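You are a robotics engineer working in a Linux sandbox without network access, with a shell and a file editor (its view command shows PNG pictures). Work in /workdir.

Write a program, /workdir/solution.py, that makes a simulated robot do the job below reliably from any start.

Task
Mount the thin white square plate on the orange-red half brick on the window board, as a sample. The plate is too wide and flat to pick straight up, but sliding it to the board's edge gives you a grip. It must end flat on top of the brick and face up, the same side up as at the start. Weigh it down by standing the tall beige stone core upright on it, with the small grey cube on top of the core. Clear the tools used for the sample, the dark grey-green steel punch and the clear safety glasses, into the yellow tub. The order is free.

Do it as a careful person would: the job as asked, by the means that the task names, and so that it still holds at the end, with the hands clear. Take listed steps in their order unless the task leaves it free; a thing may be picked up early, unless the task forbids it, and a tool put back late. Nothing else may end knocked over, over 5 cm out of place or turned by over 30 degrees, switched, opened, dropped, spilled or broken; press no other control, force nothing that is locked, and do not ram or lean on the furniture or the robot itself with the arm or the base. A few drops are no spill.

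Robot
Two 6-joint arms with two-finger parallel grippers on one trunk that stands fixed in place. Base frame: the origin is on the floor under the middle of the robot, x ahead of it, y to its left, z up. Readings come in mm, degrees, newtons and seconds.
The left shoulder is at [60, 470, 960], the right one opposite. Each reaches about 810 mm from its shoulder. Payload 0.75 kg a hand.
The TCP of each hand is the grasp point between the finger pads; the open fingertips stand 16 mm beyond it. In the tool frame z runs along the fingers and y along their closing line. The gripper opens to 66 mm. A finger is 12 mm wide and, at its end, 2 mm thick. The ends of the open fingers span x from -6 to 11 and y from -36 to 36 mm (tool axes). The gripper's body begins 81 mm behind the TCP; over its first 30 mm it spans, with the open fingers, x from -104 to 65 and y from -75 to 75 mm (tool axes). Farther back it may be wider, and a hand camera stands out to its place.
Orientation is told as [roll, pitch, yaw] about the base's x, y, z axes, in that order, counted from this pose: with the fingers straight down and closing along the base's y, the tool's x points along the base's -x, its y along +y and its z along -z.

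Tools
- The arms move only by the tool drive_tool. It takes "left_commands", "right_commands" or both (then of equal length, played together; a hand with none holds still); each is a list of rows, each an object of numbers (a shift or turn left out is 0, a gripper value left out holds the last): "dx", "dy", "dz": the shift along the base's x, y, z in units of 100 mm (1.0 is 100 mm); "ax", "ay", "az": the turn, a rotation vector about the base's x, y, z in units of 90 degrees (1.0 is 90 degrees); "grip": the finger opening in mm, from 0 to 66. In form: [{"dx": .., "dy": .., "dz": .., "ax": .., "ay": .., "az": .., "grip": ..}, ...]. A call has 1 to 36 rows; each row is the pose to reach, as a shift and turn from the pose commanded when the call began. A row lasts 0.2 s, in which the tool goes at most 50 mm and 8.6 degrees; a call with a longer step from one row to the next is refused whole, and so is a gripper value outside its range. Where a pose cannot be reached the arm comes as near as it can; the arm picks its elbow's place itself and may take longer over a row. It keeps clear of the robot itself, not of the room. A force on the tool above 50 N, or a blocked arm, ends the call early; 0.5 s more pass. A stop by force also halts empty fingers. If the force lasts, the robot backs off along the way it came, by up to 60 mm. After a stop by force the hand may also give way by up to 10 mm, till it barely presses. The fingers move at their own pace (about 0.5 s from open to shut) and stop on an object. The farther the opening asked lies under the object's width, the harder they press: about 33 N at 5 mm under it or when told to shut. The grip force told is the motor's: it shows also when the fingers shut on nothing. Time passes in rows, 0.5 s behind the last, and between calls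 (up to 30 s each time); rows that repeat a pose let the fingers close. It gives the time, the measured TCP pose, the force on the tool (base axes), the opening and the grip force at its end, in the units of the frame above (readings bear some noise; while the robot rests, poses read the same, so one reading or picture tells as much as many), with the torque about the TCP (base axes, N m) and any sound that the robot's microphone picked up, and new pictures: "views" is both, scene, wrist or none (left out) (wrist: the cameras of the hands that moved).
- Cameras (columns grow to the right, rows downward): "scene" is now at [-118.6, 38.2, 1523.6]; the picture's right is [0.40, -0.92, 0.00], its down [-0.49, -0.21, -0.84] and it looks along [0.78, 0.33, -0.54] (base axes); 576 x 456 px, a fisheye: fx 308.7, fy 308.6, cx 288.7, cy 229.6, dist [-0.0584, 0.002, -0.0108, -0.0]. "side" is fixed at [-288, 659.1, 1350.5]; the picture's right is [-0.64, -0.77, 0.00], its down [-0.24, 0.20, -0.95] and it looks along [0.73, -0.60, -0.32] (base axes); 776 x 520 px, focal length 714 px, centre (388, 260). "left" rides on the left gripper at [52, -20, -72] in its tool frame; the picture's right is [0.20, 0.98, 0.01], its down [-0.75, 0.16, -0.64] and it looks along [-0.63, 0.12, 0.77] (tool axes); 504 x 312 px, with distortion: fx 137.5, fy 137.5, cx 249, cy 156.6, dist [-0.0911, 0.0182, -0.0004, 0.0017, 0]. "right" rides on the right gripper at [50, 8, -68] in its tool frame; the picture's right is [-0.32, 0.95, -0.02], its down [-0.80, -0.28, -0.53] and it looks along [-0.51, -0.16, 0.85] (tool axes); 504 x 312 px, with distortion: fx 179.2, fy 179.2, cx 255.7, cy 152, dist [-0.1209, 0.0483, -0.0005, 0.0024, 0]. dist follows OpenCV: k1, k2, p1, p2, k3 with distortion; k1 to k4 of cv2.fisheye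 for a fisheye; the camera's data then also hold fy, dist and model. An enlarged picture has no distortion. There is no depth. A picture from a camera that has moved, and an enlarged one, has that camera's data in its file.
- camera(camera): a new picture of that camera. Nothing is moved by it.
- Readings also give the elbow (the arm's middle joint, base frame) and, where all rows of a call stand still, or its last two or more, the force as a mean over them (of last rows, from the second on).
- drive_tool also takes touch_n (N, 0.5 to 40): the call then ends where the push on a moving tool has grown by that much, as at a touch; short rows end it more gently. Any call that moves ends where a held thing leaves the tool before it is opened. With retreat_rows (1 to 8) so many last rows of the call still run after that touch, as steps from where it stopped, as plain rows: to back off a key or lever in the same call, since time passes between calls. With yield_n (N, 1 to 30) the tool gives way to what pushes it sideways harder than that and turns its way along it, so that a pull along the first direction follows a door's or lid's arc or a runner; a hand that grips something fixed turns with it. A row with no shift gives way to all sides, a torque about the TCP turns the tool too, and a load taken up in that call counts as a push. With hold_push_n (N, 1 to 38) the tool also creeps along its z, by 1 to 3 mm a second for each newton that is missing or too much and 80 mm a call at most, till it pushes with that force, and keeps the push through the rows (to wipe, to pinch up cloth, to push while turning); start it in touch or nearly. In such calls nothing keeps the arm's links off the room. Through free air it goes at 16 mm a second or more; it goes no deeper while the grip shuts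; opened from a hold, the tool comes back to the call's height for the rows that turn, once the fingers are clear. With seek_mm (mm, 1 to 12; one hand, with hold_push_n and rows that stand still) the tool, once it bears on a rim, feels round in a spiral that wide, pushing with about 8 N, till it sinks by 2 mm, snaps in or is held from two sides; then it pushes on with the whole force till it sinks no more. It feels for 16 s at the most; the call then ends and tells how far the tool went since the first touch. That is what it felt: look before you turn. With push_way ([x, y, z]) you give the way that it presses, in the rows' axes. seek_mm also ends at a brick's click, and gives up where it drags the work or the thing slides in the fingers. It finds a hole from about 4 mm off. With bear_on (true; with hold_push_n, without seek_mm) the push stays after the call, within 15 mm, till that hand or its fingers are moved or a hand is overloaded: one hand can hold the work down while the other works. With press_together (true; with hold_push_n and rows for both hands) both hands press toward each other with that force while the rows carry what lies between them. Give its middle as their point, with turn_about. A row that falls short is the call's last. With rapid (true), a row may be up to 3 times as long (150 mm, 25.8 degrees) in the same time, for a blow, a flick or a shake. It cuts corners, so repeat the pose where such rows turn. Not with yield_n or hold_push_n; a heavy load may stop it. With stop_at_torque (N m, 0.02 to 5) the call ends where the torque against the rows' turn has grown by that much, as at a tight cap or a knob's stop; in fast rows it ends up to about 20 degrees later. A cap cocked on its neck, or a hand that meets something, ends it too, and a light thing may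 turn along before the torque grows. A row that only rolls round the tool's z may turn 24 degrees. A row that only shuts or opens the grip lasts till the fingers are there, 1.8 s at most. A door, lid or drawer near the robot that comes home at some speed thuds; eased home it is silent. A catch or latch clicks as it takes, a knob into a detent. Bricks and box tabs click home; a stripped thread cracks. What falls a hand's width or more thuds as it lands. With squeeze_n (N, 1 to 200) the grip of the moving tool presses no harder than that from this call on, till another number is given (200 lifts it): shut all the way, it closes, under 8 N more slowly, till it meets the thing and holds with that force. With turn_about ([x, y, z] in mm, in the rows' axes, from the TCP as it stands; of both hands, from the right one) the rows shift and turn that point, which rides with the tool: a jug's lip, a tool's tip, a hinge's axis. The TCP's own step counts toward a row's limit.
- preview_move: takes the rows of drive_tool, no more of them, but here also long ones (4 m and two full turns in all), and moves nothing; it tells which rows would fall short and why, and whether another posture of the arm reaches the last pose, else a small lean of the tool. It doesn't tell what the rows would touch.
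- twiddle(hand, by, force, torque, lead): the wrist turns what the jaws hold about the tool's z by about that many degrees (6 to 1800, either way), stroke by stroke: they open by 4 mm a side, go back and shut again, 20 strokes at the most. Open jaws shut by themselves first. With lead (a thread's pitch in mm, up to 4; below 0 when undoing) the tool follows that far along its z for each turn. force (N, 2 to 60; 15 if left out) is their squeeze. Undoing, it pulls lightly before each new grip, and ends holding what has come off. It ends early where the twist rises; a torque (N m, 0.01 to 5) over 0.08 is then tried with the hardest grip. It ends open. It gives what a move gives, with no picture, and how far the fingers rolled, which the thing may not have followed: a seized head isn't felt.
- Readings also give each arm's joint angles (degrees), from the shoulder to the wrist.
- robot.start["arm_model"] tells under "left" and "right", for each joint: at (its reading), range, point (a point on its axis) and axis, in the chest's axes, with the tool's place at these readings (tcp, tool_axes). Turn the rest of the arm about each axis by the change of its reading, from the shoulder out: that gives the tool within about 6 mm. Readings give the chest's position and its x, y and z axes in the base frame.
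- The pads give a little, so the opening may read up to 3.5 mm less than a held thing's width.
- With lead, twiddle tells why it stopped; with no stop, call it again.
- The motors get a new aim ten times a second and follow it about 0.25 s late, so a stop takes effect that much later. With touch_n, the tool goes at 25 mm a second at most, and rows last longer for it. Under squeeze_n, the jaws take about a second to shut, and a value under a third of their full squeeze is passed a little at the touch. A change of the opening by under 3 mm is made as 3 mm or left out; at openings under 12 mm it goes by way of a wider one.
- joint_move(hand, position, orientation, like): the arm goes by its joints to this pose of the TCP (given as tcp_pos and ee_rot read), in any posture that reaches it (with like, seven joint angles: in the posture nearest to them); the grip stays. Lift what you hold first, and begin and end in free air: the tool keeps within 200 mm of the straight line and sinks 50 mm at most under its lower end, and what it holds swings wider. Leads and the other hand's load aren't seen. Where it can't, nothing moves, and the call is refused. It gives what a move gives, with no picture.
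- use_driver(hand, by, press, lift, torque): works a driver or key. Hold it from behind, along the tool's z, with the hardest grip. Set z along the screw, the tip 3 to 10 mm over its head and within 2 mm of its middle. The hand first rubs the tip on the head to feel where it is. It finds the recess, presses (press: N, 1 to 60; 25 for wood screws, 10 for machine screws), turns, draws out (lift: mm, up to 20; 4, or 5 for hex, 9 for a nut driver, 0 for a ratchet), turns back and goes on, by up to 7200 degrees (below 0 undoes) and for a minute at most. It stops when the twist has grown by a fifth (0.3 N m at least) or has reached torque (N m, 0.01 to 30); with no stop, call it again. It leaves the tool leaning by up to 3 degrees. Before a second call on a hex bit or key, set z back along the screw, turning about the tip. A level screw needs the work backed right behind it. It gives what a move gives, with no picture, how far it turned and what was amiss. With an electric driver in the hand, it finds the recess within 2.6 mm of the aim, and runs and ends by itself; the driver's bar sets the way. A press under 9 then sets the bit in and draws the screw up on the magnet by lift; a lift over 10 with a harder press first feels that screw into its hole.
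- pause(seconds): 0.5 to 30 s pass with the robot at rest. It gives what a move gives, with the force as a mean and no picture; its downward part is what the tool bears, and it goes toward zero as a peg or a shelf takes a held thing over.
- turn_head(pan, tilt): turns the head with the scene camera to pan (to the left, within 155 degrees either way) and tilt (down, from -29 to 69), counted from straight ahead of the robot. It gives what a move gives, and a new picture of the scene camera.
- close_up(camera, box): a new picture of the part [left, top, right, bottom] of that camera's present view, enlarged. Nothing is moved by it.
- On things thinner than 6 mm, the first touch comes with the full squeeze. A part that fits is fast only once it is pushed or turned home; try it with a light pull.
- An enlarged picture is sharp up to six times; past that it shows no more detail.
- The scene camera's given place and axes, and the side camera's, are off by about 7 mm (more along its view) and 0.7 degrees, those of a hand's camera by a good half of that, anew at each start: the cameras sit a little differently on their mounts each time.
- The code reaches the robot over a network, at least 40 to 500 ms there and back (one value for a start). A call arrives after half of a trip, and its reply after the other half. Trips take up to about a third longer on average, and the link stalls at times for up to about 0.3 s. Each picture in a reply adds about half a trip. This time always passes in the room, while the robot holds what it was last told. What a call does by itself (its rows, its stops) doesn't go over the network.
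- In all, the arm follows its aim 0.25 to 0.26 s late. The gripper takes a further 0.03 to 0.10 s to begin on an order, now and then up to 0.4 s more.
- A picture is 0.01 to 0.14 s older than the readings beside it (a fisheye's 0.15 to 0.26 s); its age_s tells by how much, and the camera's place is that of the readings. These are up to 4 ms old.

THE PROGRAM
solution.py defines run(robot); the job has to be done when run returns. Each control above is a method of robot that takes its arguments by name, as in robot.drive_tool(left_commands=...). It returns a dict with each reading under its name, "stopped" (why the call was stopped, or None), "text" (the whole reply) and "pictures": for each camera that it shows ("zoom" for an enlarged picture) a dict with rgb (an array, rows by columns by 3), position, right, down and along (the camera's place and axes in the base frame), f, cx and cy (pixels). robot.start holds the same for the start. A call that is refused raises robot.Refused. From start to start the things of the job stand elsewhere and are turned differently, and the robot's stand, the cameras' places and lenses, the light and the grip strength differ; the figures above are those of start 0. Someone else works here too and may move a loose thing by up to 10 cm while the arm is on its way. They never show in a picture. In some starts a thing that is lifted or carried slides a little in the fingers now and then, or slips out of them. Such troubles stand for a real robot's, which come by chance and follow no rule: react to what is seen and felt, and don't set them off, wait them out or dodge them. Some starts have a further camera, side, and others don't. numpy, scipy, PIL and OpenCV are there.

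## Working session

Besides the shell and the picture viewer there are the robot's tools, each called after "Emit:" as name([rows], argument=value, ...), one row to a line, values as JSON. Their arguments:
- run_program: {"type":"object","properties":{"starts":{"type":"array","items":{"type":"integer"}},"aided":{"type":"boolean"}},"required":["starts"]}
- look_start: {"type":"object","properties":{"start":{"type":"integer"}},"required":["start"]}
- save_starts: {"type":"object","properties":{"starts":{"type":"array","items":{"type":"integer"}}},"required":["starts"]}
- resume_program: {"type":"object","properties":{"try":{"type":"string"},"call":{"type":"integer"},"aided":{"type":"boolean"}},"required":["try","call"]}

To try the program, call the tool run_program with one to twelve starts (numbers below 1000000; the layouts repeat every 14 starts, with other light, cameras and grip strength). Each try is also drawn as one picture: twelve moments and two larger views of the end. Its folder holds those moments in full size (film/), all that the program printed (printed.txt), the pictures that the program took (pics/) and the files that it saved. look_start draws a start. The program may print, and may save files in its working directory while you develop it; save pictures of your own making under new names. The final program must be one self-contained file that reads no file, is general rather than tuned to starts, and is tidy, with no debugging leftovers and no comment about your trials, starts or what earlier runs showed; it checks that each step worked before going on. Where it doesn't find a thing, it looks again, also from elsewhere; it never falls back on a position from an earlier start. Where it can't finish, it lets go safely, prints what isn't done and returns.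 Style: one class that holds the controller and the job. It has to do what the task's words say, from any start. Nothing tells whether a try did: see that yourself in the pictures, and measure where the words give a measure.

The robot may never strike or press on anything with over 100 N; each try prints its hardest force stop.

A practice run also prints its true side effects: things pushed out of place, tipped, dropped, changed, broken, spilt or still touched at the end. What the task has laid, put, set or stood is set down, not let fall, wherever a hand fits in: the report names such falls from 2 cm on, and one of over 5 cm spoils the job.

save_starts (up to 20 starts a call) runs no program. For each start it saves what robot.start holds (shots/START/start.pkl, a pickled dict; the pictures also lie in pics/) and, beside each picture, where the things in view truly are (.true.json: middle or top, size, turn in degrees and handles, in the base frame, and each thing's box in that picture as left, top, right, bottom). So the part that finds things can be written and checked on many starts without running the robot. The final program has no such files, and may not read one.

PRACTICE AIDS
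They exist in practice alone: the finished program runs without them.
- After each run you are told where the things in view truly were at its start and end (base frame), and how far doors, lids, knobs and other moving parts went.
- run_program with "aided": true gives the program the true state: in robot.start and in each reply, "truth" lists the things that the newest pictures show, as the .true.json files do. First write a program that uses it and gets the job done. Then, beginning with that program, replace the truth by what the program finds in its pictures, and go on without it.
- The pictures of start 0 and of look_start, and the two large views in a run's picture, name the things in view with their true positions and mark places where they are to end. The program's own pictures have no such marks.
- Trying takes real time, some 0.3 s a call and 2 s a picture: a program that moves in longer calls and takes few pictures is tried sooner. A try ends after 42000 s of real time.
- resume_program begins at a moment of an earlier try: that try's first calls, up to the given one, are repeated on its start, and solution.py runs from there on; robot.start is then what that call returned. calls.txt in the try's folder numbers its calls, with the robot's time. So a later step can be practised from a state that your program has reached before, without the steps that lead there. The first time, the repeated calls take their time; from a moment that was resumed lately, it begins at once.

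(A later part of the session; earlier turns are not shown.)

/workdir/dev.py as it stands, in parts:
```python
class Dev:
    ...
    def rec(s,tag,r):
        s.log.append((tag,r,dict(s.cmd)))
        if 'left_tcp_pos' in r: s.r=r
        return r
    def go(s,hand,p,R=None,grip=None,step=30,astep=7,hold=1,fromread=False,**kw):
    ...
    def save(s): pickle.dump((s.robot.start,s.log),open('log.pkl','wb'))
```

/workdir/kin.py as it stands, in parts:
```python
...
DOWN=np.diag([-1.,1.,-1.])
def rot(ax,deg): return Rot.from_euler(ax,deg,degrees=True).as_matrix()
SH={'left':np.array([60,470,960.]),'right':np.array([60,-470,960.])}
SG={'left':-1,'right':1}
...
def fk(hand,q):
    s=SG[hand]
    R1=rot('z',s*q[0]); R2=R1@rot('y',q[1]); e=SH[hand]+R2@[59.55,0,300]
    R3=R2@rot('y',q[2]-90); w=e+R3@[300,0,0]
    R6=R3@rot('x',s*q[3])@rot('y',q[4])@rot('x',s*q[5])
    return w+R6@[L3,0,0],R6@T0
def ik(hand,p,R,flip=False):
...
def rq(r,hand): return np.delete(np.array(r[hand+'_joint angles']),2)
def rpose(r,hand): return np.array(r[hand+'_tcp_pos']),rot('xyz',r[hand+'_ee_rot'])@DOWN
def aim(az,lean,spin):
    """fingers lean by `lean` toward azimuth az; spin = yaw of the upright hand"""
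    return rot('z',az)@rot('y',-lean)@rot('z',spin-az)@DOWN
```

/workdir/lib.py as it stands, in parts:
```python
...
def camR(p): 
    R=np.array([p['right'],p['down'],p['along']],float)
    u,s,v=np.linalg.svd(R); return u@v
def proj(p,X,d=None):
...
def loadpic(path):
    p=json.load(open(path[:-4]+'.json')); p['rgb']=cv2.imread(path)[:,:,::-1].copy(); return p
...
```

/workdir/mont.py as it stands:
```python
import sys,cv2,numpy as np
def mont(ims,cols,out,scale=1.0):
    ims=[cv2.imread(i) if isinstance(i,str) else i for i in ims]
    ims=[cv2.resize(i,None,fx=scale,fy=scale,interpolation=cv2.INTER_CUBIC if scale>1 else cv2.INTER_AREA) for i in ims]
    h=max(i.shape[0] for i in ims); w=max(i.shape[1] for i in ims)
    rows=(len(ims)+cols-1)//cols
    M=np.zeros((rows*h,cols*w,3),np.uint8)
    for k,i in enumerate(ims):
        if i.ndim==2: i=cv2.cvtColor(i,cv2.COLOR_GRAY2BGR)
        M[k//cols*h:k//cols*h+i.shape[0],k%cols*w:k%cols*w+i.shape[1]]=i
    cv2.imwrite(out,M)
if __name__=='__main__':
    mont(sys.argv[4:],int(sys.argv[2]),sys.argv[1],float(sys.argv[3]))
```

View /workdir/v/a.png

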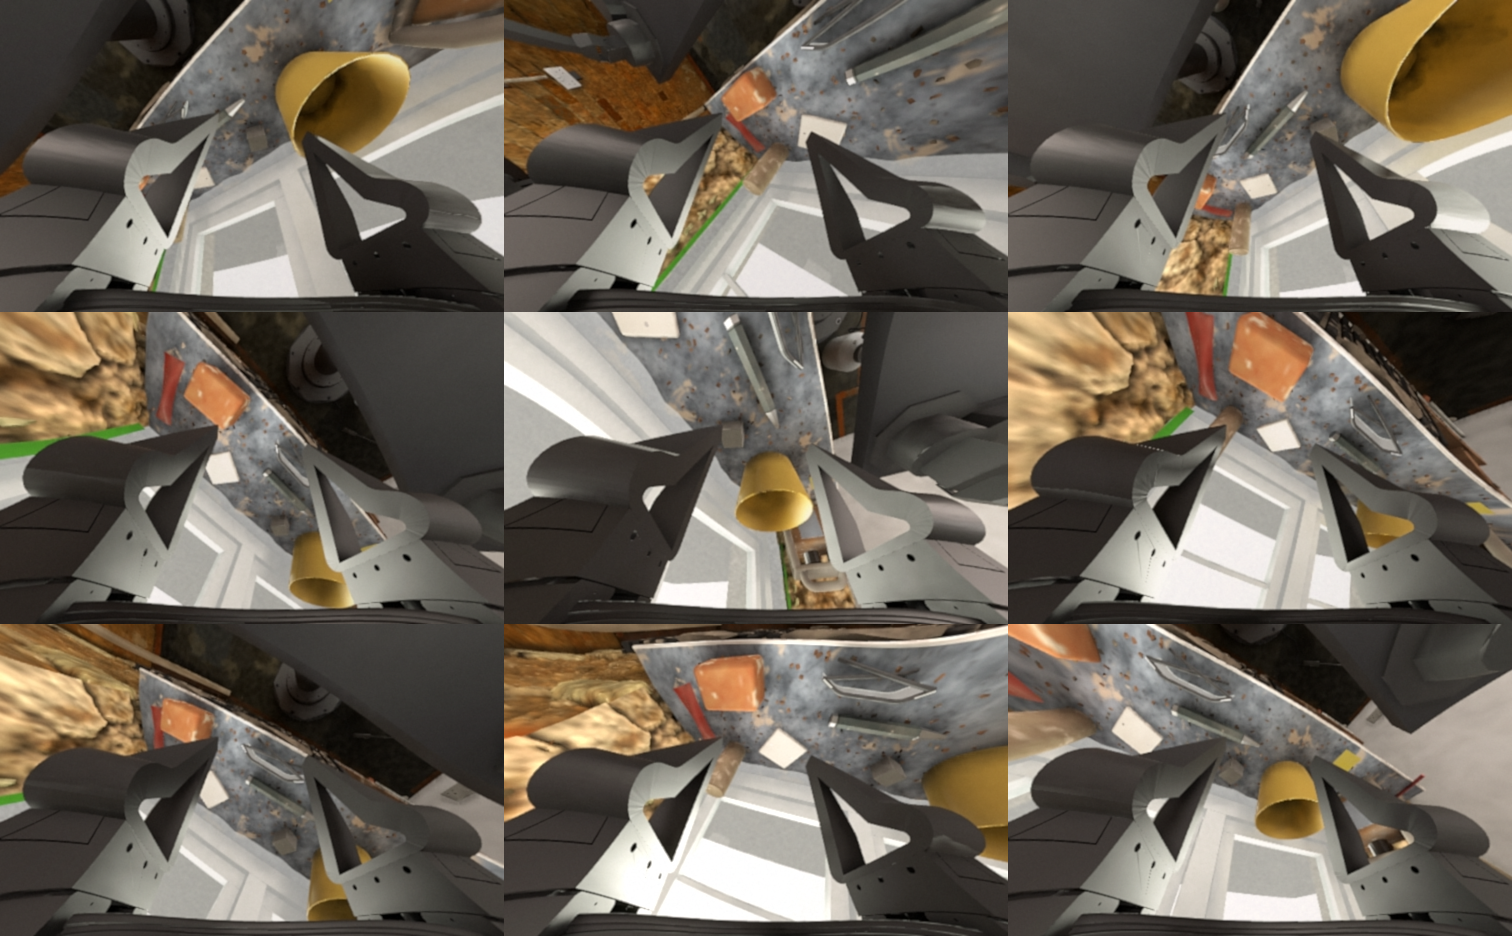

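```bash
cd /workdir; cat > reg.py <<'E'
from lib import *; from kin import *
import time
X0,X1,Y0,Y1=200,680,-380,640
def grid(z,res=1):
    X,Y=np.meshgrid(np.arange(X0,X1,res),np.arange(Y0,Y1,res),indexing='ij'); return np.c_[X.ravel(),Y.ravel(),np.full(X.size,z)],X.shape
def top(p,z,hand=False):
    P,sh=grid(z); uv=proj(p,P).astype(np.float32); H,W=p['rgb'].shape[:2]
    D=P-p['position']; dist=np.linalg.norm(D,axis=1); c=D@p['along']/dist
    ok=(uv[:,0]>1)&(uv[:,0]<W-2)&(uv[:,1]>1)&(uv[:,1]<H-2)&(c>0.45)
    if hand: ok&=(dist/p['f']*dist/np.abs(D[:,2])*c<4)
    im=cv2.remap(p['rgb'],uv[:,0].reshape(sh),uv[:,1].reshape(sh),cv2.INTER_CUBIC)
    return im,ok.reshape(sh)
def grain(im):
    g=np.log(im.astype(np.float32)+8); l=g.mean(2); c=g[:,:,0]-g[:,:,2]
    f=np.dstack([l,c]); f=cv2.GaussianBlur(f,(0,0),1.3)-cv2.GaussianBlur(f,(0,0),6)
    return np.tanh(f/0.08).astype(np.float32)
def setpose(p,c,R):
    q=dict(p); q['position']=c; q['right'],q['down'],q['along']=R; return q
def moved(p,d):
    R=camR(p); return setpose(p,np.array(p['position'])+d[:3],R@Rot.from_rotvec(np.radians(d[3:])).as_matrix().T)
def match(M,Mok,H,Hok,rad,half=16,stride=20):
    out=[]; ok=cv2.erode((Hok&Mok).astype(np.uint8),np.ones((2*half+1,)*2))
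    for i in range(half+rad,M.shape[0]-half-rad,stride):
        for j in range(half+rad,M.shape[1]-half-rad,stride):
            if not ok[i,j]: continue
            s=cv2.matchTemplate(M[i-half-rad:i+half+rad+1,j-half-rad:j+half+rad+1],H[i-half:i+half+1,j-half:j+half+1],cv2.TM_CCOEFF_NORMED)
            _,m,_,(b,a)=cv2.minMaxLoc(s)
            if m<0.5 or not(0<a<2*rad and 0<b<2*rad): continue
            s2=s.copy(); s2[max(0,a-4):a+5,max(0,b-4):b+5]=-1
            if s2.max()>m-0.12: continue
            da=(s[a-1,b]-s[a+1,b])/(2*(s[a-1,b]+s[a+1,b]-2*m)); db=(s[a,b-1]-s[a,b+1])/(2*(s[a,b-1]+s[a,b+1]-2*m))
            out.append((i+X0,j+Y0,i+X0+a+da-rad,j+Y0+b+db-rad,m))
    return np.array(out).reshape(-1,5)
def register(p,M,Mok,z):
    for rad,th in((45,4),(10,1.5),(6,1.0)):
        H,Hok=top(p,z,True); m=match(M,Mok,grain(H),Hok,rad,stride=20 if rad>20 else 14)
        if len(m)<8: return None
        Hm,inl=cv2.findHomography(m[:,:2],m[:,2:4],cv2.RANSAC,th)
        if Hm is None or inl.sum()<8: return None
        n=len(m); m=m[inl.ravel()>0]
        uv=proj(p,np.c_[m[:,:2],np.full(len(m),z)]); P=np.c_[m[:,2:4],np.full(len(m),z)]
        r=least_squares(lambda d:np.r_[(proj(moved(p,d),P)-uv).ravel(),d[:3]/30,d[3:]/8],np.zeros(6),loss='soft_l1',f_scale=0.5)
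        p=moved(p,r.x)
    return p,uv,P,n,np.sqrt(np.mean(r.fun**2))
if __name__=='__main__':
  import sys
  for run in sys.argv[1:]:
    st,log=pickle.load(open(f'runs/{run}/log.pkl','rb'))
    z=[t for t in st['truth']['things'] if t['name']=='half brick'][0]['foot_top_z'][0] if isinstance(st['truth'],dict) else [t for t in st['truth'] if t['name']=='half brick'][0]['foot_top_z'][0]
    M=None
    for t,r,c in log:
        if t=='map':
            im,ok=top(r['pictures']['zoom'],z); g=grain(im); ok=cv2.erode(ok.astype(np.uint8),np.ones((9,9)))>0; sc=r['pictures']['zoom']
            if M is None: M,Mok=g*ok[:,:,None],ok
            else: M[ok]=g[ok]; Mok|=ok
    res=[]
    for t,r,c in log:
      for hand in SH:
        if t=='go' and hand in r['pictures']:
            p=r['pictures'][hand]; t0=time.time(); o=register(p,M,Mok,z)
            if o is None: print('fail'); continue
            q,uv,P,n,e=o; pp,RR=rpose(r,hand)
            dR=camR(q).T@camR(p); tcp=q['position']+dR@(pp-p['position'])
            rv=Rot.from_matrix(dR).as_rotvec(degrees=True)
            print(len(uv),n,f'{e:.2f} dtcp',tcp-pp,'drot',rv,'tool',RR.T@rv,'q',rq(r,hand).round())
            res.append(dict(hand=hand,p={k:v for k,v in p.items() if k!='rgb'},uv=uv,P=P,pose=(pp,RR),q=rq(r,hand),cmd=c[hand],cam=(q['position'],camR(q))))
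    pickle.dump((res,{k:v for k,v in sc.items() if k!='rgb'},z),open(f'runs/{run}/reg.pkl','wb'))
E
time python3 reg.py 003_start0; python3 reg.py 003_start3 003_start9 | awk 'NR%3==0'
```

```text
134 174 0.19 dtcp [-4.1 17.5  7.5] drot [ 0.2 -0.4 -2.1] tool [-0.3 -0.4  2.1] q [ 29.  -9. 100.  -7.  85. -11.]
141 175 0.20 dtcp [-2.1 17.9  5.7] drot [-0.1 -1.5 -1.5] tool [-0.4 -0.3  2.1] q [33. 15. 76. 34. 78. -9.]
154 200 0.17 dtcp [-3.3 16.1  6.3] drot [-0.3 -0.4 -2.1] tool [-0.2 -0.4  2.1] q [ 36.   0.  91.   1.  92. -20.]
140 196 0.18 dtcp [-7.1 19.6  5.6] drot [ 0.1 -0.4 -2.1] tool [-0.2  0.2  2.1] q [54. 14. 71.  8. 78. 92.]
174 221 0.20 dtcp [-9.9 19.9  4.8] drot [ 0.2 -0.8 -2.2] tool [ 0.7 -0.7  2.2] q [34. 13. 73. -1. 95. 94.]
143 212 0.22 dtcp [-11.9  19.8   1. ] drot [ 1.  -1.1 -2.3] tool [ 0.4 -0.7  2.6] q [ 64.  30.  50. -20.  83.  90.]
136 205 0.20 dtcp [-6.1 25.3  5.3] drot [-1.1 -1.4 -2. ] tool [0.9 0.  2.5] q [39. -2. 98. 26. 74. 54.]
197 266 0.29 dtcp [-7.9 19.7  4.2] drot [ 0.3 -1.2 -2.3] tool [ 0.3 -0.6  2.5] q [54. 18. 65. -3. 76. 52.]
184 277 0.23 dtcp [-6.1 21.   7.2] drot [-0.2 -0.2 -2.3] tool [ 0.3 -0.1  2.3] q [38. -7. 97. -1. 90. 61.]
28 54 0.22 dtcp [-9.  17.6 -0.5] drot [ 0.7 -1.  -2.1] tool [-0.3 -1.1  2.1] q [ 74.  24.  63. -38.  75.  11.]
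38 50 0.18 dtcp [-12.6  12.5   6.5] drot [ 1.3 -0.7 -1.7] tool [-0.1  0.1  2.3] q [ 71.  26.  61. -27.  65. -30.]
168 238 0.19 dtcp [-5.3 15.   5.2] drot [-0.1 -0.7 -2.1] tool [-0.5 -0.5  2.1] q [44.  4. 83.  2. 94. -5.]
173 315 0.25 dtcp [-6.1 22.7  4.3] drot [-0.5 -1.4 -1.8] tool [ 0.4 -0.1  2.3] q [35. 17. 71. 28. 81. 72.]
74 93 0.15 dtcp [-4.8 21.1 12.5] drot [ 0.6 -1.5 -1.5] tool [-0.5 -0.1  2.1] q [ 14. -13. 110.  27.  59. -79.]
96 142 0.20 dtcp [-10.4  15.9   8.7] drot [ 0.8 -0.7 -1.8] tool [-0.4 -0.4  2.1] q [ 57. -13. 109. -21.  64.   2.]
115 140 0.17 dtcp [-5.8 15.9 10. ] drot [ 0.2 -0.9 -1.8] tool [-0.4 -0.2  2. ] q [ 34.   0.  90.   9.  70. -66.]
57 89 0.22 dtcp [-7.7 18.3  5.8] drot [ 0.  -1.6 -2. ] tool [-0.3 -0.7  2.4] q [ 54.  22.  64.   4.  64. -12.]
112 138 0.18 dtcp [-3.3 17.3 10.5] drot [ 0.5 -0.7 -1.9] tool [-0.3 -0.1  2. ] q [ 28.  -9. 101.   6.  74. -30.]
155 198 0.20 dtcp [-7.3 15.7  2.8] drot [-0.3 -1.2 -2.1] tool [-0.3 -0.9  2.3] q [59. 24. 58.  3. 90. 14.]
189 229 0.21 dtcp [-12.2  19.1   4.7] drot [ 1.5 -0.9 -2.1] tool [ 0.5 -1.   2.4] q [ 40.  -1.  94. -20.  71.  96.]
119 164 0.22 dtcp [-6.5 13.   7. ] drot [-0.2 -0.1 -2.1] tool [-0.1 -0.2  2.1] q [ 44.  17.  68.   1.  93. -74.]
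172 225 0.24 dtcp [-7.5 12.8  7.8] drot [ 0.7 -0.1 -2.1] tool [-0.2  0.   2.1] q [ 43.  -7. 102. -15.  74. -60.]
265 370 0.30 dtcp [-7.6 19.3  3.7] drot [-0.3 -1.  -2.5] tool [ 0.2 -1.   2.6] q [ 45.  35.  39.   2. 108.  46.]
137 207 0.23 dtcp [-10.2  18.9   6. ] drot [ 0.5  0.1 -2.1] tool [-0.1  0.   2.1] q [ 59.  13.  77. -11.  84. 100.]
149 245 0.24 dtcp [-8.2 20.6  6.1] drot [ 0.4 -0.8 -2. ] tool [ 0.2 -0.4  2.2] q [35. -0. 92.  5. 77. 86.]
68 100 0.17 dtcp [-4.8 18.3 13.8] drot [ 1.3 -0.8 -1.5] tool [-0.6  0.3  2.1] q [ 18. -29. 120.  12.  64. -34.]
173 220 0.14 dtcp [-4.9  5.3 -5.7] drot [0.2 2.5 1. ] tool [ 2.   1.6 -0.9] q [ 35.  -0.  91.   1.  93. -20.]
208 283 0.19 dtcp [ 6.6 10.6 -6. ] drot [0.5 1.8 1.2] tool [-1.6  1.  -1.1] q [ 64.  30.  50. -20.  82.  90.]
219 272 0.18 dtcp [-2.5  9.2 -5.7] drot [-0.3  2.3  0.9] tool [-0.6  2.2 -0.9] q [37. -8. 97. -1. 90. 61.]
225 289 0.15 dtcp [-3.   6.5 -5.4] drot [0.3 2.5 0.9] tool [ 1.7  1.9 -0.9] q [44.  5. 82.  2. 95. -5.]
169 212 0.17 dtcp [ 0.3  7.2 -7.2] drot [0.7 2.  1.6] tool [ 0.9  2.1 -1.3] q [ 57. -14. 109. -21.  65.   2.]
126 155 0.17 dtcp [-4.3  3.7 -6.6] drot [-0.1  2.4  0.7] tool [ 1.8  1.2 -1.2] q [ 28.  -9. 100.   6.  75. -30.]
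154 207 0.18 dtcp [-5.6  7.  -5.6] drot [0.8 2.2 0.9] tool [ 2.3 -0.3 -1. ] q [ 44.  17.  68.   1.  94. -74.]
204 260 0.18 dtcp [ 2.5 11.4 -4.6] drot [0.4 2.  1.3] tool [-1.9  1.1 -1.2] q [ 59.  13.  77. -11.  84. 100.]
155 200 0.22 dtcp [-4.9  8.1  8.4] drot [ 1.   0.  -0.8] tool [-0.7  0.6  0.9] q [ 29.  -8. 100.  -7.  85. -11.]
218 297 0.18 dtcp [-2.5  2.7  8. ] drot [ 0.9 -0.3 -0.8] tool [-0.6 -0.5  0.9] q [54. 14. 71.  8. 78. 92.]
225 306 0.19 dtcp [-3.1  6.3  7.8] drot [ 0.8 -0.2 -1.2] tool [-0.9  0.   1. ] q [39. -2. 98. 26. 73. 54.]
43 65 0.25 dtcp [-6.9  8.7  3.6] drot [ 0.6 -0.9 -0.5] tool [-0.8 -0.2  0.8] q [ 74.  25.  62. -38.  76.  11.]
296 394 0.18 dtcp [-1.7  4.7  7.3] drot [ 0.8 -0.4 -1.1] tool [-0.8 -0.4  1. ] q [35. 16. 71. 28. 81. 71.]
118 173 0.18 dtcp [-3.2 10.5  7.1] drot [ 1.2 -0.2 -0.8] tool [0.2 1.  1. ] q [ 34.   0.  90.   8.  70. -66.]
136 193 0.23 dtcp [-4.4  5.7  6.2] drot [ 0.9 -0.6 -0.7] tool [-1.   0.2  0.8] q [59. 24. 57.  3. 90. 14.]
134 188 0.17 dtcp [-4.  10.2  8.9] drot [ 1.  -0.2 -0.6] tool [-0.   0.7  0.9] q [ 43.  -7. 102. -15.  74. -60.]
204 244 0.17 dtcp [-1.6  3.1  9.1] drot [ 1.1  0.2 -0.8] tool [-0.9 -0.5  0.9] q [35. -0. 92.  5. 77. 85.]/workdir/reg.py:7: RuntimeWarning: overflow encountered in cast
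  P,sh=grid(z); uv=proj(p,P).astype(np.float32); H,W=p['rgb'].shape[:2]

real	0m30.157s
user	0m39.454s
sys	0m0.855s
/workdir/reg.py:7: RuntimeWarning: overflow encountered in cast
  P,sh=grid(z); uv=proj(p,P).astype(np.float32); H,W=p['rgb'].shape[:2]
```

```bash
cd /workdir; cat > ba.py <<'E'
from reg import *
import sys
def chain(hand,q):
    s=SG[hand]; R1=rot('z',s*q[0]); R2=R1@rot('y',q[1]); e=SH[hand]+R2@[59.55,0,300]
    R3=R2@rot('y',q[2]-90); w=e+R3@[300,0,0]; R4=R3@rot('x',s*q[3]); R5=R4@rot('y',q[4]); R6=R5@rot('x',s*q[5])
    pts=[SH[hand],SH[hand],e,w,w,w]; ax=[s*np.array([0,0,1.]),R1[:,1],R1[:,1],s*R3[:,0],R4[:,1],s*R5[:,0]]
    ms=[(1,0.79,SH[hand]+R2@[20,0,226]),(2,0.32,e+R3@[105,0,0]),(3,0.41,e+R3@[251,0,0]),(4,0.115,w+R5@[47,0,10]),(5,0.42,w+R6@[94,0,34]),(5,0.2,w+R6@[140,0,0])]
    tau=np.array([sum(np.cross(c-pts[j],[0,0,-9.81*m])@ax[j] for k,m,c in ms if k>=j) for j in range(6)])/1000
    return tau
def rv(v): return Rot.from_rotvec(np.radians(v)).as_matrix()
for run in sys.argv[1:]:
    res,sc,z=pickle.load(open(f'runs/{run}/reg.pkl','rb'))
    res=[r for r in res if len(r['uv'])>60]
    for r in res:
        r['tau']=chain(r['hand'],r['q']); pp,RR=r['pose']
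        r['m']=(RR.T@(r['p']['position']-pp),camR(r['p'])@RR)
        r['qq']=ik(r['hand'],pp,RR); r['lag']=ik(r['hand'],*r['cmd'])-r['qq']
        k=np.linspace(0,len(r['uv'])-1,40).astype(int); r['uv']=r['uv'][k]; r['P']=r['P'][k]
    for i,r in enumerate(res): r['dir']=np.sign(r['qq']-res[i-1]['qq']) if i else np.zeros(6)
    def model(x,r):
        D=(r['P']-sc['position'])@rv(x[3:6]).T; c=sc['position']+x[:3]; P=c+D*((z+x[36]-c[2])/D[:,2])[:,None]
        q=r['qq']+x[6:12]+x[12:18]*r['tau']+x[24:30]*np.tanh(r['tau']/0.03)+x[30:36]*r['dir']
        p,R=fk(r['hand'],q)
        return setpose(r['p'],p+R@(r['m'][0]+x[18:21]),r['m'][1]@rv(x[21:24]).T@R.T),P,p,R
    for name,sb,sd,sz in [('offs+sag',1e-3,1e-3,1e-3),('+backlash',.5,1e-3,1e-3),('+dir',.5,.5,1e-3),('free z',.5,.5,10)]:
        sig=np.r_[[7]*3,[.7]*3,[2]*6,[1]*6,[4]*3,[.4]*3,[sb]*6,[sd]*6,sz]
        def f(x):
            o=[]
            for r in res:
                cam,P,_,_=model(x,r); o.append((proj(cam,P)-r['uv']).ravel())
            return np.r_[np.concatenate(o),x/sig]
        s=least_squares(f,np.zeros(37),x_scale=sig); x=s.x
        E=[]
        for r in res:
            cam,P,p,R=model(x,r); d=least_squares(lambda d:(proj(moved(cam,d),P)-r['uv']).ravel(),np.zeros(6)).x
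            E.append(np.r_[d[:3]+(rv(d[3:])-np.eye(3))@(p-cam['position']),d[3:]])
        np.set_printoptions(precision=2)
        print(run,name,'rms px %.2f'%np.sqrt(np.mean(s.fun**2)),'tcp resid',np.std(E,0))
        if name!='+backlash': print('  scene',x[:6],'off',x[6:12],'sag',x[12:18],'\n  mount',x[18:24],'bl',x[24:30],'dir',x[30:36],'dz %.1f'%x[36])
E
time python3 ba.py 003_start0 003_start3 003_start9
```

```text
003_start0 offs+sag rms px 0.22 tcp resid [0.86 0.99 0.83 0.25 0.24 0.08]
  scene [10.02 -7.04  0.44 -0.63  0.37 -0.95] off [ 0.56 -0.12  0.08  0.44 -0.52 -2.32] sag [ 0.    0.04 -0.06  0.04  0.1  -0.64] 
  mount [-3.11  3.09 -3.23 -0.05 -0.08  0.08] bl [ 0. -0.  0. -0. -0. -0.] dir [-0.  0. -0.  0. -0. -0.] dz 0.0
003_start0 +backlash rms px 0.22 tcp resid [0.87 1.   0.83 0.25 0.25 0.08]
003_start0 +dir rms px 0.22 tcp resid [0.87 1.01 0.83 0.25 0.25 0.08]
  scene [10.11 -7.04  0.15 -0.62  0.37 -0.96] off [ 0.57 -0.15  0.3   0.42 -0.53 -2.3 ] sag [ 0.    0.05 -0.11  0.09  0.17 -0.1 ] 
  mount [-3.06  3.12 -3.07 -0.05 -0.1   0.08] bl [ 0.   -0.01  0.02 -0.   -0.01 -0.06] dir [-0.   -0.01 -0.01  0.   -0.01 -0.01] dz 0.0
003_start0 free z rms px 0.22 tcp resid [0.81 0.94 0.83 0.24 0.24 0.08]
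  scene [10.09 -6.33  2.02 -0.64  0.35 -0.94] off [ 0.55 -0.31  0.51  0.43 -0.44 -2.3 ] sag [ 0.    0.05 -0.17 -0.15 -0.06 -0.14] 
  mount [-2.99  3.06 -4.49 -0.06 -0.08  0.08] bl [ 0.   -0.02  0.03 -0.   -0.   -0.06] dir [ 0.   -0.01 -0.02  0.   -0.01 -0.01] dz 2.5
003_start3 offs+sag rms px 0.23 tcp resid [0.94 0.44 0.55 0.15 0.22 0.11]
  scene [ 1.65 -0.27 -3.65  0.05 -0.15 -0.23] off [-0.76  0.22 -0.35  0.77  1.83 -0.  ] sag [-0.   -0.03  0.06 -0.04 -0.05  0.01] 
  mount [-3.3   0.73  6.32  0.54  0.25 -0.  ] bl [-0.  0. -0.  0.  0.  0.] dir [ 0. -0.  0. -0. -0. -0.] dz 0.0
003_start3 +backlash rms px 0.23 tcp resid [0.93 0.46 0.55 0.15 0.22 0.11]
003_start3 +dir rms px 0.22 tcp resid [0.9  0.43 0.56 0.14 0.21 0.1 ]
  scene [ 1.47 -0.49 -3.68  0.07 -0.16 -0.23] off [-0.76  0.17 -0.44  0.76  1.82  0.01] sag [ 0.   -0.02  0.09 -0.07 -0.13 -0.28] 
  mount [-3.32  0.67  6.32  0.53  0.26  0.  ] bl [-0.    0.01 -0.03  0.01  0.03  0.01] dir [ 0.01 -0.01  0.    0.   -0.01 -0.02] dz 0.0
003_start3 free z rms px 0.22 tcp resid [0.85 0.43 0.57 0.15 0.2  0.1 ]
  scene [ 1.47 -0.14 -2.77  0.06 -0.17 -0.22] off [-0.77  0.06 -0.36  0.76  1.87  0.01] sag [-0.   -0.02  0.07 -0.19 -0.25 -0.28] 
  mount [-3.28  0.64  5.62  0.53  0.27  0.  ] bl [ 0.    0.   -0.02  0.01  0.03  0.01] dir [ 0.01 -0.01  0.    0.   -0.01 -0.02] dz 1.3
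003_start9 offs+sag rms px 0.25 tcp resid [0.6  0.69 0.78 0.16 0.17 0.08]
  scene [ 4.63  1.   -5.91 -0.15  0.06 -0.29] off [ 0.38  0.18 -0.17 -0.67  0.45 -0.6 ] sag [ 0.   -0.01  0.02  0.01  0.11 -0.4 ] 
  mount [ 2.39 -1.9  -5.57 -0.13  0.07  0.05] bl [ 0.  0. -0.  0.  0. -0.] dir [-0. -0.  0.  0. -0. -0.] dz 0.0
003_start9 +backlash rms px 0.25 tcp resid [0.6  0.7  0.77 0.15 0.17 0.08]
003_start9 +dir rms px 0.25 tcp resid [0.6  0.7  0.76 0.16 0.17 0.08]
  scene [ 4.71  0.96 -6.07 -0.15  0.06 -0.29] off [ 0.39  0.14 -0.41 -0.68  0.44 -0.6 ] sag [-0.   -0.01  0.09  0.06  0.05 -0.28] 
  mount [ 2.34 -1.88 -5.39 -0.13  0.06  0.04] bl [-0.    0.01 -0.03  0.    0.04 -0.02] dir [-0.   -0.   -0.    0.01  0.   -0.  ] dz 0.0
003_start9 free z rms px 0.25 tcp resid [0.57 0.68 0.75 0.15 0.17 0.08]
  scene [ 4.7   1.49 -4.76 -0.16  0.05 -0.28] off [ 0.38  0.02 -0.37 -0.68  0.52 -0.6 ] sag [-0.    0.    0.08 -0.12 -0.14 -0.33] 
  mount [ 2.44 -1.88 -6.46 -0.13  0.06  0.04] bl [ 0.    0.   -0.02  0.01  0.04 -0.02] dir [-0.   -0.01 -0.    0.01  0.   -0.01] dz 1.9
real	0m9.106s
user	0m15.047s
sys	0m0.064s
```

```bash
cd /workdir
cat > t4.py <<'E'
from reg import *
run='003_start0'
st,log=pickle.load(open(f'runs/{run}/log.pkl','rb')); res,sc,z=pickle.load(open(f'runs/{run}/reg.pkl','rb'))
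ref=[r['pictures']['scene'] for t,r,c in log if t=='scene'][0]
ims=[r['pictures']['left'] for t,r,c in log if t=='go' and 'left' in r['pictures']]
def rv(v): return Rot.from_rotvec(np.radians(v)).as_matrix()
ref=moved(ref,np.array([10.02,-7.04,.44,-.63,.37,-.95])); off=np.array([.56,-.12,.08,.44,-.52,-2.32]); mt=np.array([-3.1,3.1,-3.2])
cams=[]
for r,p in zip(res,ims):
    pp,RR=r['pose']; a,R=fk('left',ik('left',pp,RR)+off)
    cams.append(setpose(p,a+R@(RR.T@(p['position']-pp)+mt),camR(p)@RR@R.T))
pickle.dump((ref,cams),open('v/cams0.pkl','wb'))
v,u=np.mgrid[0:330,330:560]
xy=cv2.fisheye.undistortPoints(np.c_[u.ravel(),v.ravel()][:,None].astype(float),np.array([[ref['f'],0,ref['cx']],[0,ref['fy'],ref['cy']],[0,0,1]]),ref['dist'])[:,0]
D=np.c_[xy,np.ones(len(xy))]@camR(ref); D/=np.linalg.norm(D,axis=1)[:,None]
def nz(g):
    g=g-cv2.blur(g,(11,11)); return g/np.sqrt(cv2.blur(g*g,(11,11))+4)
g0=nz(cv2.GaussianBlur(ref['rgb'].mean(2).astype(np.float32),(0,0),1)[0:330,330:560])
ds=np.arange(600,1200,6); S=[]
for d in ds:
    P=ref['position']+D*d; sc=[]
    for c in cams:
        uv=np.clip(proj(c,P),-9999,9999).astype(np.float32); front=((P-c['position'])@c['along']>50).reshape(u.shape)
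        g=cv2.remap(c['rgb'].mean(2).astype(np.float32),uv[:,0].reshape(u.shape),uv[:,1].reshape(u.shape),cv2.INTER_LINEAR)
        sc.append(cv2.blur(nz(g)*g0,(13,13))*front)
    S.append(np.sort(sc,0)[-5:].mean(0))
S=np.array(S); best=ds[S.argmax(0)]; m=S.max(0)
P=ref['position']+D*best.reshape(-1,1); ok=m.ravel()>0.55
im=np.full((900,900,3),255,np.uint8)
for p in P[ok]:
    if p[2]>875:
        c=cv2.applyColorMap(np.uint8([[np.clip((p[2]-860)/500*255,0,255)]]),cv2.COLORMAP_JET)[0,0]
    elif p[2]>850: c=np.array([190,190,190])
    else: c=np.array([0,0,0])
    cv2.circle(im,(int((100-p[1])*1.5),int((800-p[0])*1.5)),1,c.tolist(),-1)
for k in range(200,800,50): cv2.line(im,(0,int((800-k)*1.5)),(900,int((800-k)*1.5)),(200,200,200)); cv2.putText(im,str(k),(0,int((800-k)*1.5)),0,.4,0)
for k in range(-500,100,50): cv2.line(im,(int((100-k)*1.5),0),(int((100-k)*1.5),900),(200,200,200)); cv2.putText(im,str(k),(int((100-k)*1.5),12),0,.4,0)
cv2.imwrite('v/a.png',im)
E
time python3 t4.py
```

```text
real	0m29.265s
user	0m41.172s
sys	0m0.318s
```

View /workdir/v/a.png

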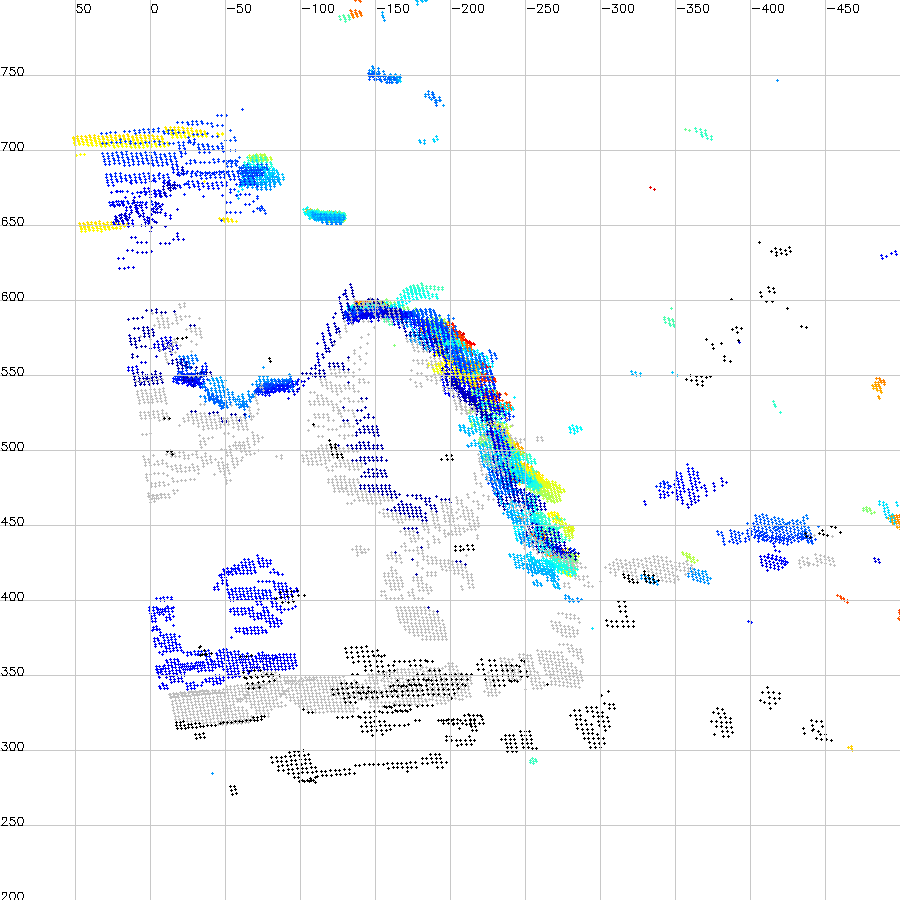

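```bash
cd /workdir; cat > t5.py <<'E'
from reg import *
P='runs/002_start0/pics/'
d=np.array([10.02,-7.04,.44,-.63,.37,-.95])
ref=loadpic(P+'005_zoom.png'); R0=camR(pickle.load(open('runs/003_start0/reg.pkl','rb'))[1])
def fix(p): R=camR(p); return moved(p,np.r_[R.T@R0@d[:3],R.T@R0@d[3:]])
ref=fix(ref); im,ok=top(ref,861); M=grain(im)
s=loadpic(P+'008_zoom.png'); s=moved(s,np.zeros(6))
q,uv,PP,n,e=register(s,M,ok,861) if 0 else (None,)*5
H,Hok=top(s,861); m=match(M,ok,grain(H),Hok,40,stride=10); Hm,inl=cv2.findHomography(m[:,:2],m[:,2:4],cv2.RANSAC,2); m=m[inl.ravel()>0]
uv=proj(s,np.c_[m[:,:2],np.full(len(m),861)]); PP=np.c_[m[:,2:4],np.full(len(m),861)]
ds=least_squares(lambda d:np.r_[(proj(moved(s,d),PP)-uv).ravel()/10,d[:3]/4,d[3:]/.7],np.zeros(6)).x; print(len(m),ds)
def box(im,p,o,R,lo,hi,col):
    c=np.array([[a,b,c] for a in(lo[0],hi[0]) for b in(lo[1],hi[1]) for c in(lo[2],hi[2])])@R.T+o
    for i in range(8):
        for k in(1,2,4):
            if not i&k:
                uv=proj(p,np.linspace(c[i],c[i|k],12)); cv2.polylines(im,[np.clip(uv,-9999,9999).astype(np.int32)],False,col,1,cv2.LINE_AA)
st=pickle.load(open('shots/0/start.pkl','rb'))
ims=[]
for name in ['001_zoom','002_zoom','003_zoom','000_side']:
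    p=loadpic(P+name+'.png'); p=fix(p) if name=='003_zoom' else moved(p,ds)
    im=(255*(p['rgb'][:,:,::-1]/255)**.6).astype(np.uint8).copy()
    for h in SH:
        pp,RR=rpose(st,h); a,R=fk(h,ik(h,pp,RR)+(np.array([.56,-.12,.08,.44,-.52,-2.32]) if h=='left' else 0))
        if name=='001_zoom': break
        for lo,hi in [((-6,-36,10),(11,36,16)),((-30,-75,-100),(32,75,-70)),((-115,-22,-150),(-60,22,-95)),((38,-30,-95),(65,-5,-58)),((-25,-25,-220),(25,25,-100)),((-20,-62,-70),(22,62,-45))]:
            box(im,p,a,R,lo,hi,(0,255,0))
    o=np.array([357,-275,861]); R=rot('z',7.3)
    box(im,p,o,R,(0,0,-15),(300,1100,0),(0,0,255))
    box(im,p,o,R,(265,490,325),(310,505,460),(255,0,0))
    box(im,p,o,R,(310,110,0),(310,1000,100),(255,0,255))
    ims.append(im)
mont(ims,2,'v/a.png')
def ray(p,u,v): D=np.array([(u-p['cx'])/p['f'],(v-p['cy'])/p['f'],1])@camR(p); return np.array(p['position']),D/np.linalg.norm(D)
def tri(*rs):
    A=sum(np.eye(3)-np.outer(d,d) for c,d in rs); b=sum((np.eye(3)-np.outer(d,d))@c for c,d in rs); X=np.linalg.solve(A,b); return R.T@(X-o),[round(np.linalg.norm(np.cross(X-c,d)),1) for c,d in rs]
print(tri(ray(moved(loadpic(P+'001_zoom.png'),ds),162,218),ray(fix(loadpic(P+'003_zoom.png')),432,106)))
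E
python3 t5.py
```

```text
381 [ 1.1  3.1  1.1 -0.2  0.2 -0.6]
(array([298.6, 493.3, 388.3]), [np.float64(1.0), np.float64(1.0)])
```

View /workdir/v/a.png

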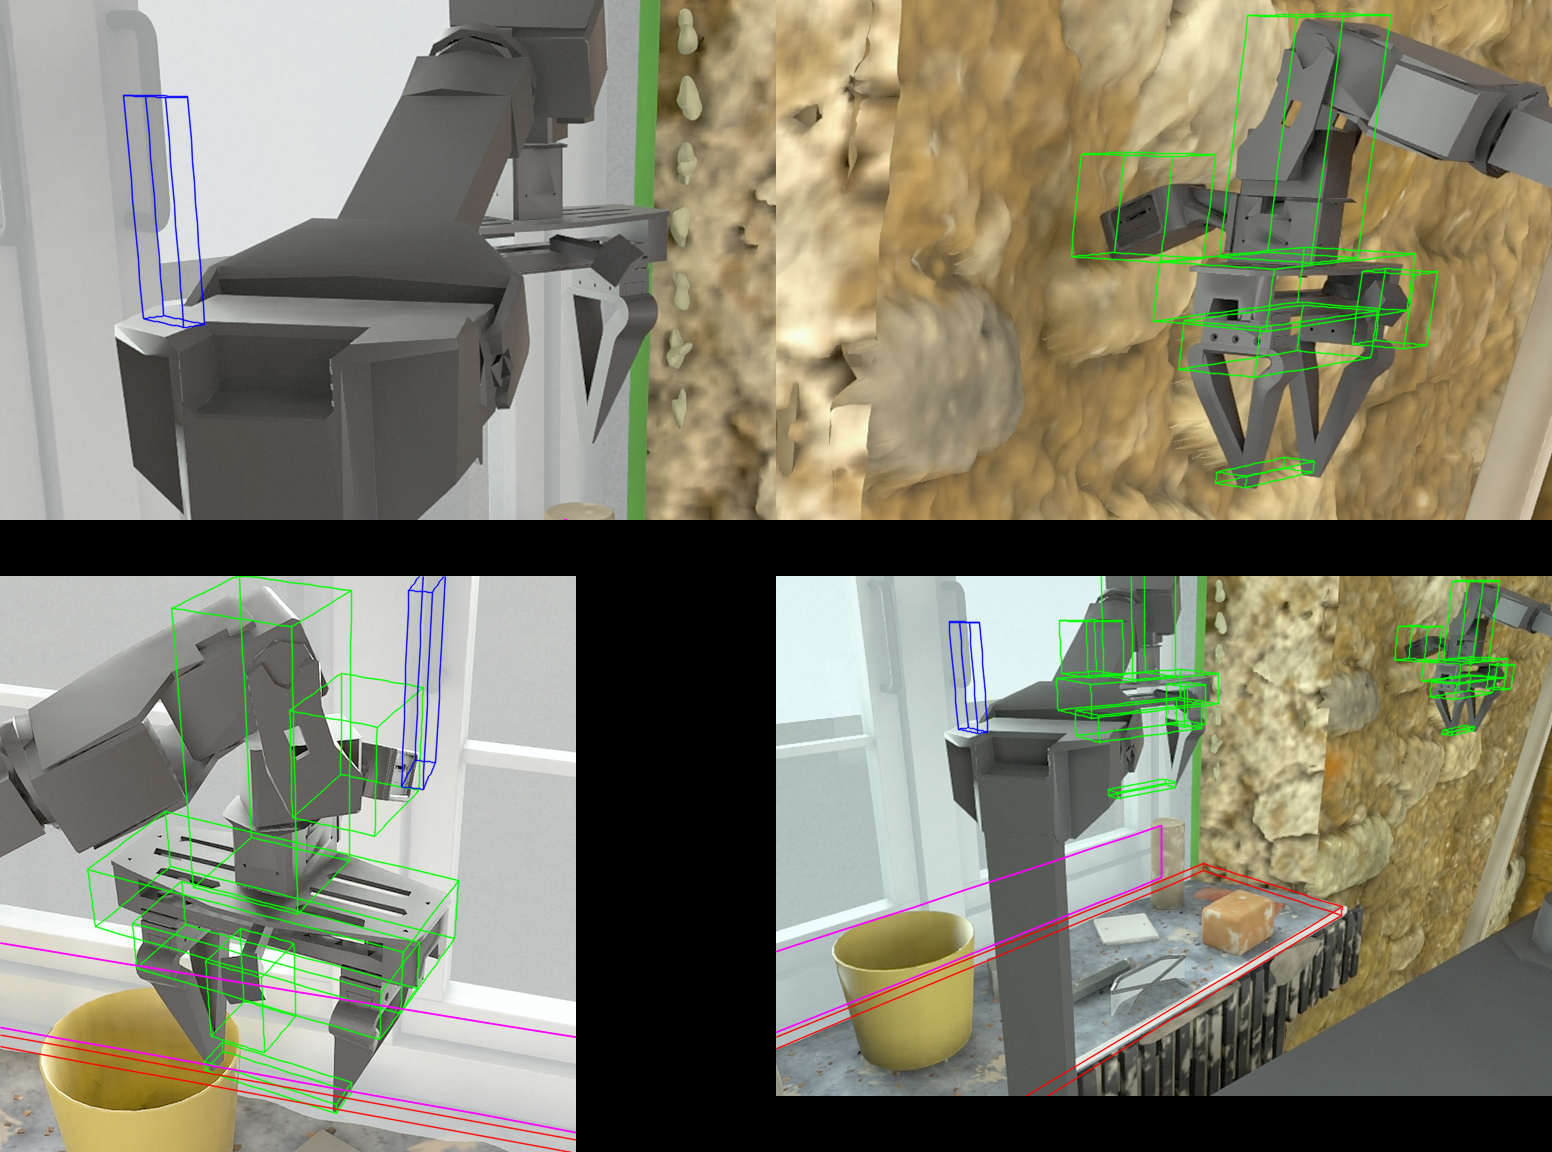

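```bash
cd /workdir
sed -i '1a _L=open("log.txt","w")\ndef print(*a): _L.write(" ".join(map(str,a))+"\\n"); _L.flush()' dev.py; python3 - <<'E'
s=open('/workdir/dev.py').read().split('\n'); s=s[1:3]+s[:1]+s[3:]; open('/workdir/dev.py','w').write('\n'.join(s))
E
cat > e2.py <<'E'
def run(robot):
    np.set_printoptions(suppress=True,precision=2,linewidth=200)
    d=Dev(robot); h='left'
    def jm(p,R):
        r=robot.joint_move(hand=h,position=list(map(float,p)),orientation=list(map(float,Rot.from_matrix(R@DOWN).as_euler('xyz',degrees=True)))); d.cmd[h]=(np.array(p,float),R); d.rec('jm',r)
        print('jm',r['t'],rpose(r,h)[0]-p,ik(h,*rpose(r,h))-ik(h,p,R))
    p=np.array([380,60,1020.]); R=aim(-52,25,-52); jm(p,R); q0=ik(h,p,R)
    def gq(q,**kw):
        p0,R0=d.cmd[h]; p,R=fk(h,q); v=Rot.from_matrix(R@R0.T).as_rotvec(degrees=True)
        r=robot.drive_tool(left_commands=[dict(zip(['dx','dy','dz','ax','ay','az'],map(float,np.r_[(p-p0)/100,v/90])))],**kw); d.cmd[h]=(p,R); d.rec('gq',r)
        print(r['t'],'cmd',(q-q0)[:3],'read',ik(h,*rpose(r,h))-q0,r['left_contact_force'])
    for k in list(range(1,11))+list(range(9,-5,-1))+[-2,0,2,4]:
        gq(q0+0.3*k)
    for k in range(3):
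        r=robot.pause(seconds=3); print(r['t'],ik(h,*rpose(r,h))-q0,r['left_contact_force'])
    print(r['text'])
    r=robot.preview_move(left_commands=[dict(dx=0.1)]); print(r)
    r=robot.preview_move(left_commands=[dict(dx=-2.5,dz=-z) for z in(1.0,1.3,1.5,1.7,1.9)]+[dict(dx=5)]); print(r)
    for tn in (2,5,10):
        p=np.array([410,60,930.]); jm(p+[0,0,30],R); d.go(h,p,R)
        r=d.go(h,p-[0,0,75],R,step=4,touch_n=tn); print(r['text'][:200],'z',r['left_tcp_pos'])
        r=robot.pause(seconds=1); print(r['left_tcp_pos'],r['left_contact_force']); d.rec('p',r)
        d.go(h,p,R,fromread=True)
    jm(p+[0,0,30],R); d.go(h,p,R)
    for z in range(890,850,-4): d.go(h,[410,60,z],R)
    d.go(h,p,R)
    d.save()
E
cat kin.py dev.py e2.py > solution.py
```

```text
(no output)
```

Emit:
run_program(starts=[0], aided=true)

```text
start 0: the program ran to its end; ended at 74 s after 62 calls; force stops 0; side effects: none; picture: runs/004_start0/film.png
truly, at the start (base frame, mm): safety glasses middle [344.0, 154.0, 880.0], turned 96.0 degrees; rinsing tub middle [445.0, 423.0, 926.0], turned 28.0 degrees; masonry punch middle [404.0, 220.0, 871.0], turned -83.0 degrees; blank face plate middle [518.0, 65.0, 865.0], turned -113.0 degrees; half brick middle [387.0, -49.0, 892.0], turned 11.0 degrees; stone core middle [559.0, -54.0, 933.0], turned 47.0 degrees; cement mortar cube middle [481.0, 289.0, 881.0], turned 73.0 degrees; yellow card middle [314.0, 513.0, 862.0], its own corners [[286.0, 537.0, 861.0], [293.0, 483.0, 861.0], [342.0, 489.0, 861.0], [336.0, 543.0, 861.0]], 100% lying open
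truly, at the end (base frame, mm): safety glasses middle [344.0, 154.0, 880.0], turned 96.0 degrees; rinsing tub middle [445.0, 423.0, 926.0], turned 28.0 degrees; masonry punch middle [404.0, 220.0, 871.0], turned -83.0 degrees; blank face plate middle [518.0, 65.0, 865.0], turned -113.0 degrees; half brick middle [387.0, -49.0, 892.0], turned 11.0 degrees; stone core middle [559.0, -54.0, 933.0], turned 47.0 degrees; cement mortar cube middle [481.0, 289.0, 881.0], turned 73.0 degrees; scrap of red barrier tape middle [489.0, -156.0, 866.0], its own corners [[408.0, -160.0, 861.0], [427.0, -208.0, 865.0], [569.0, -153.0, 863.0], [552.0, -106.0, 861.0]], 81% lying open
```

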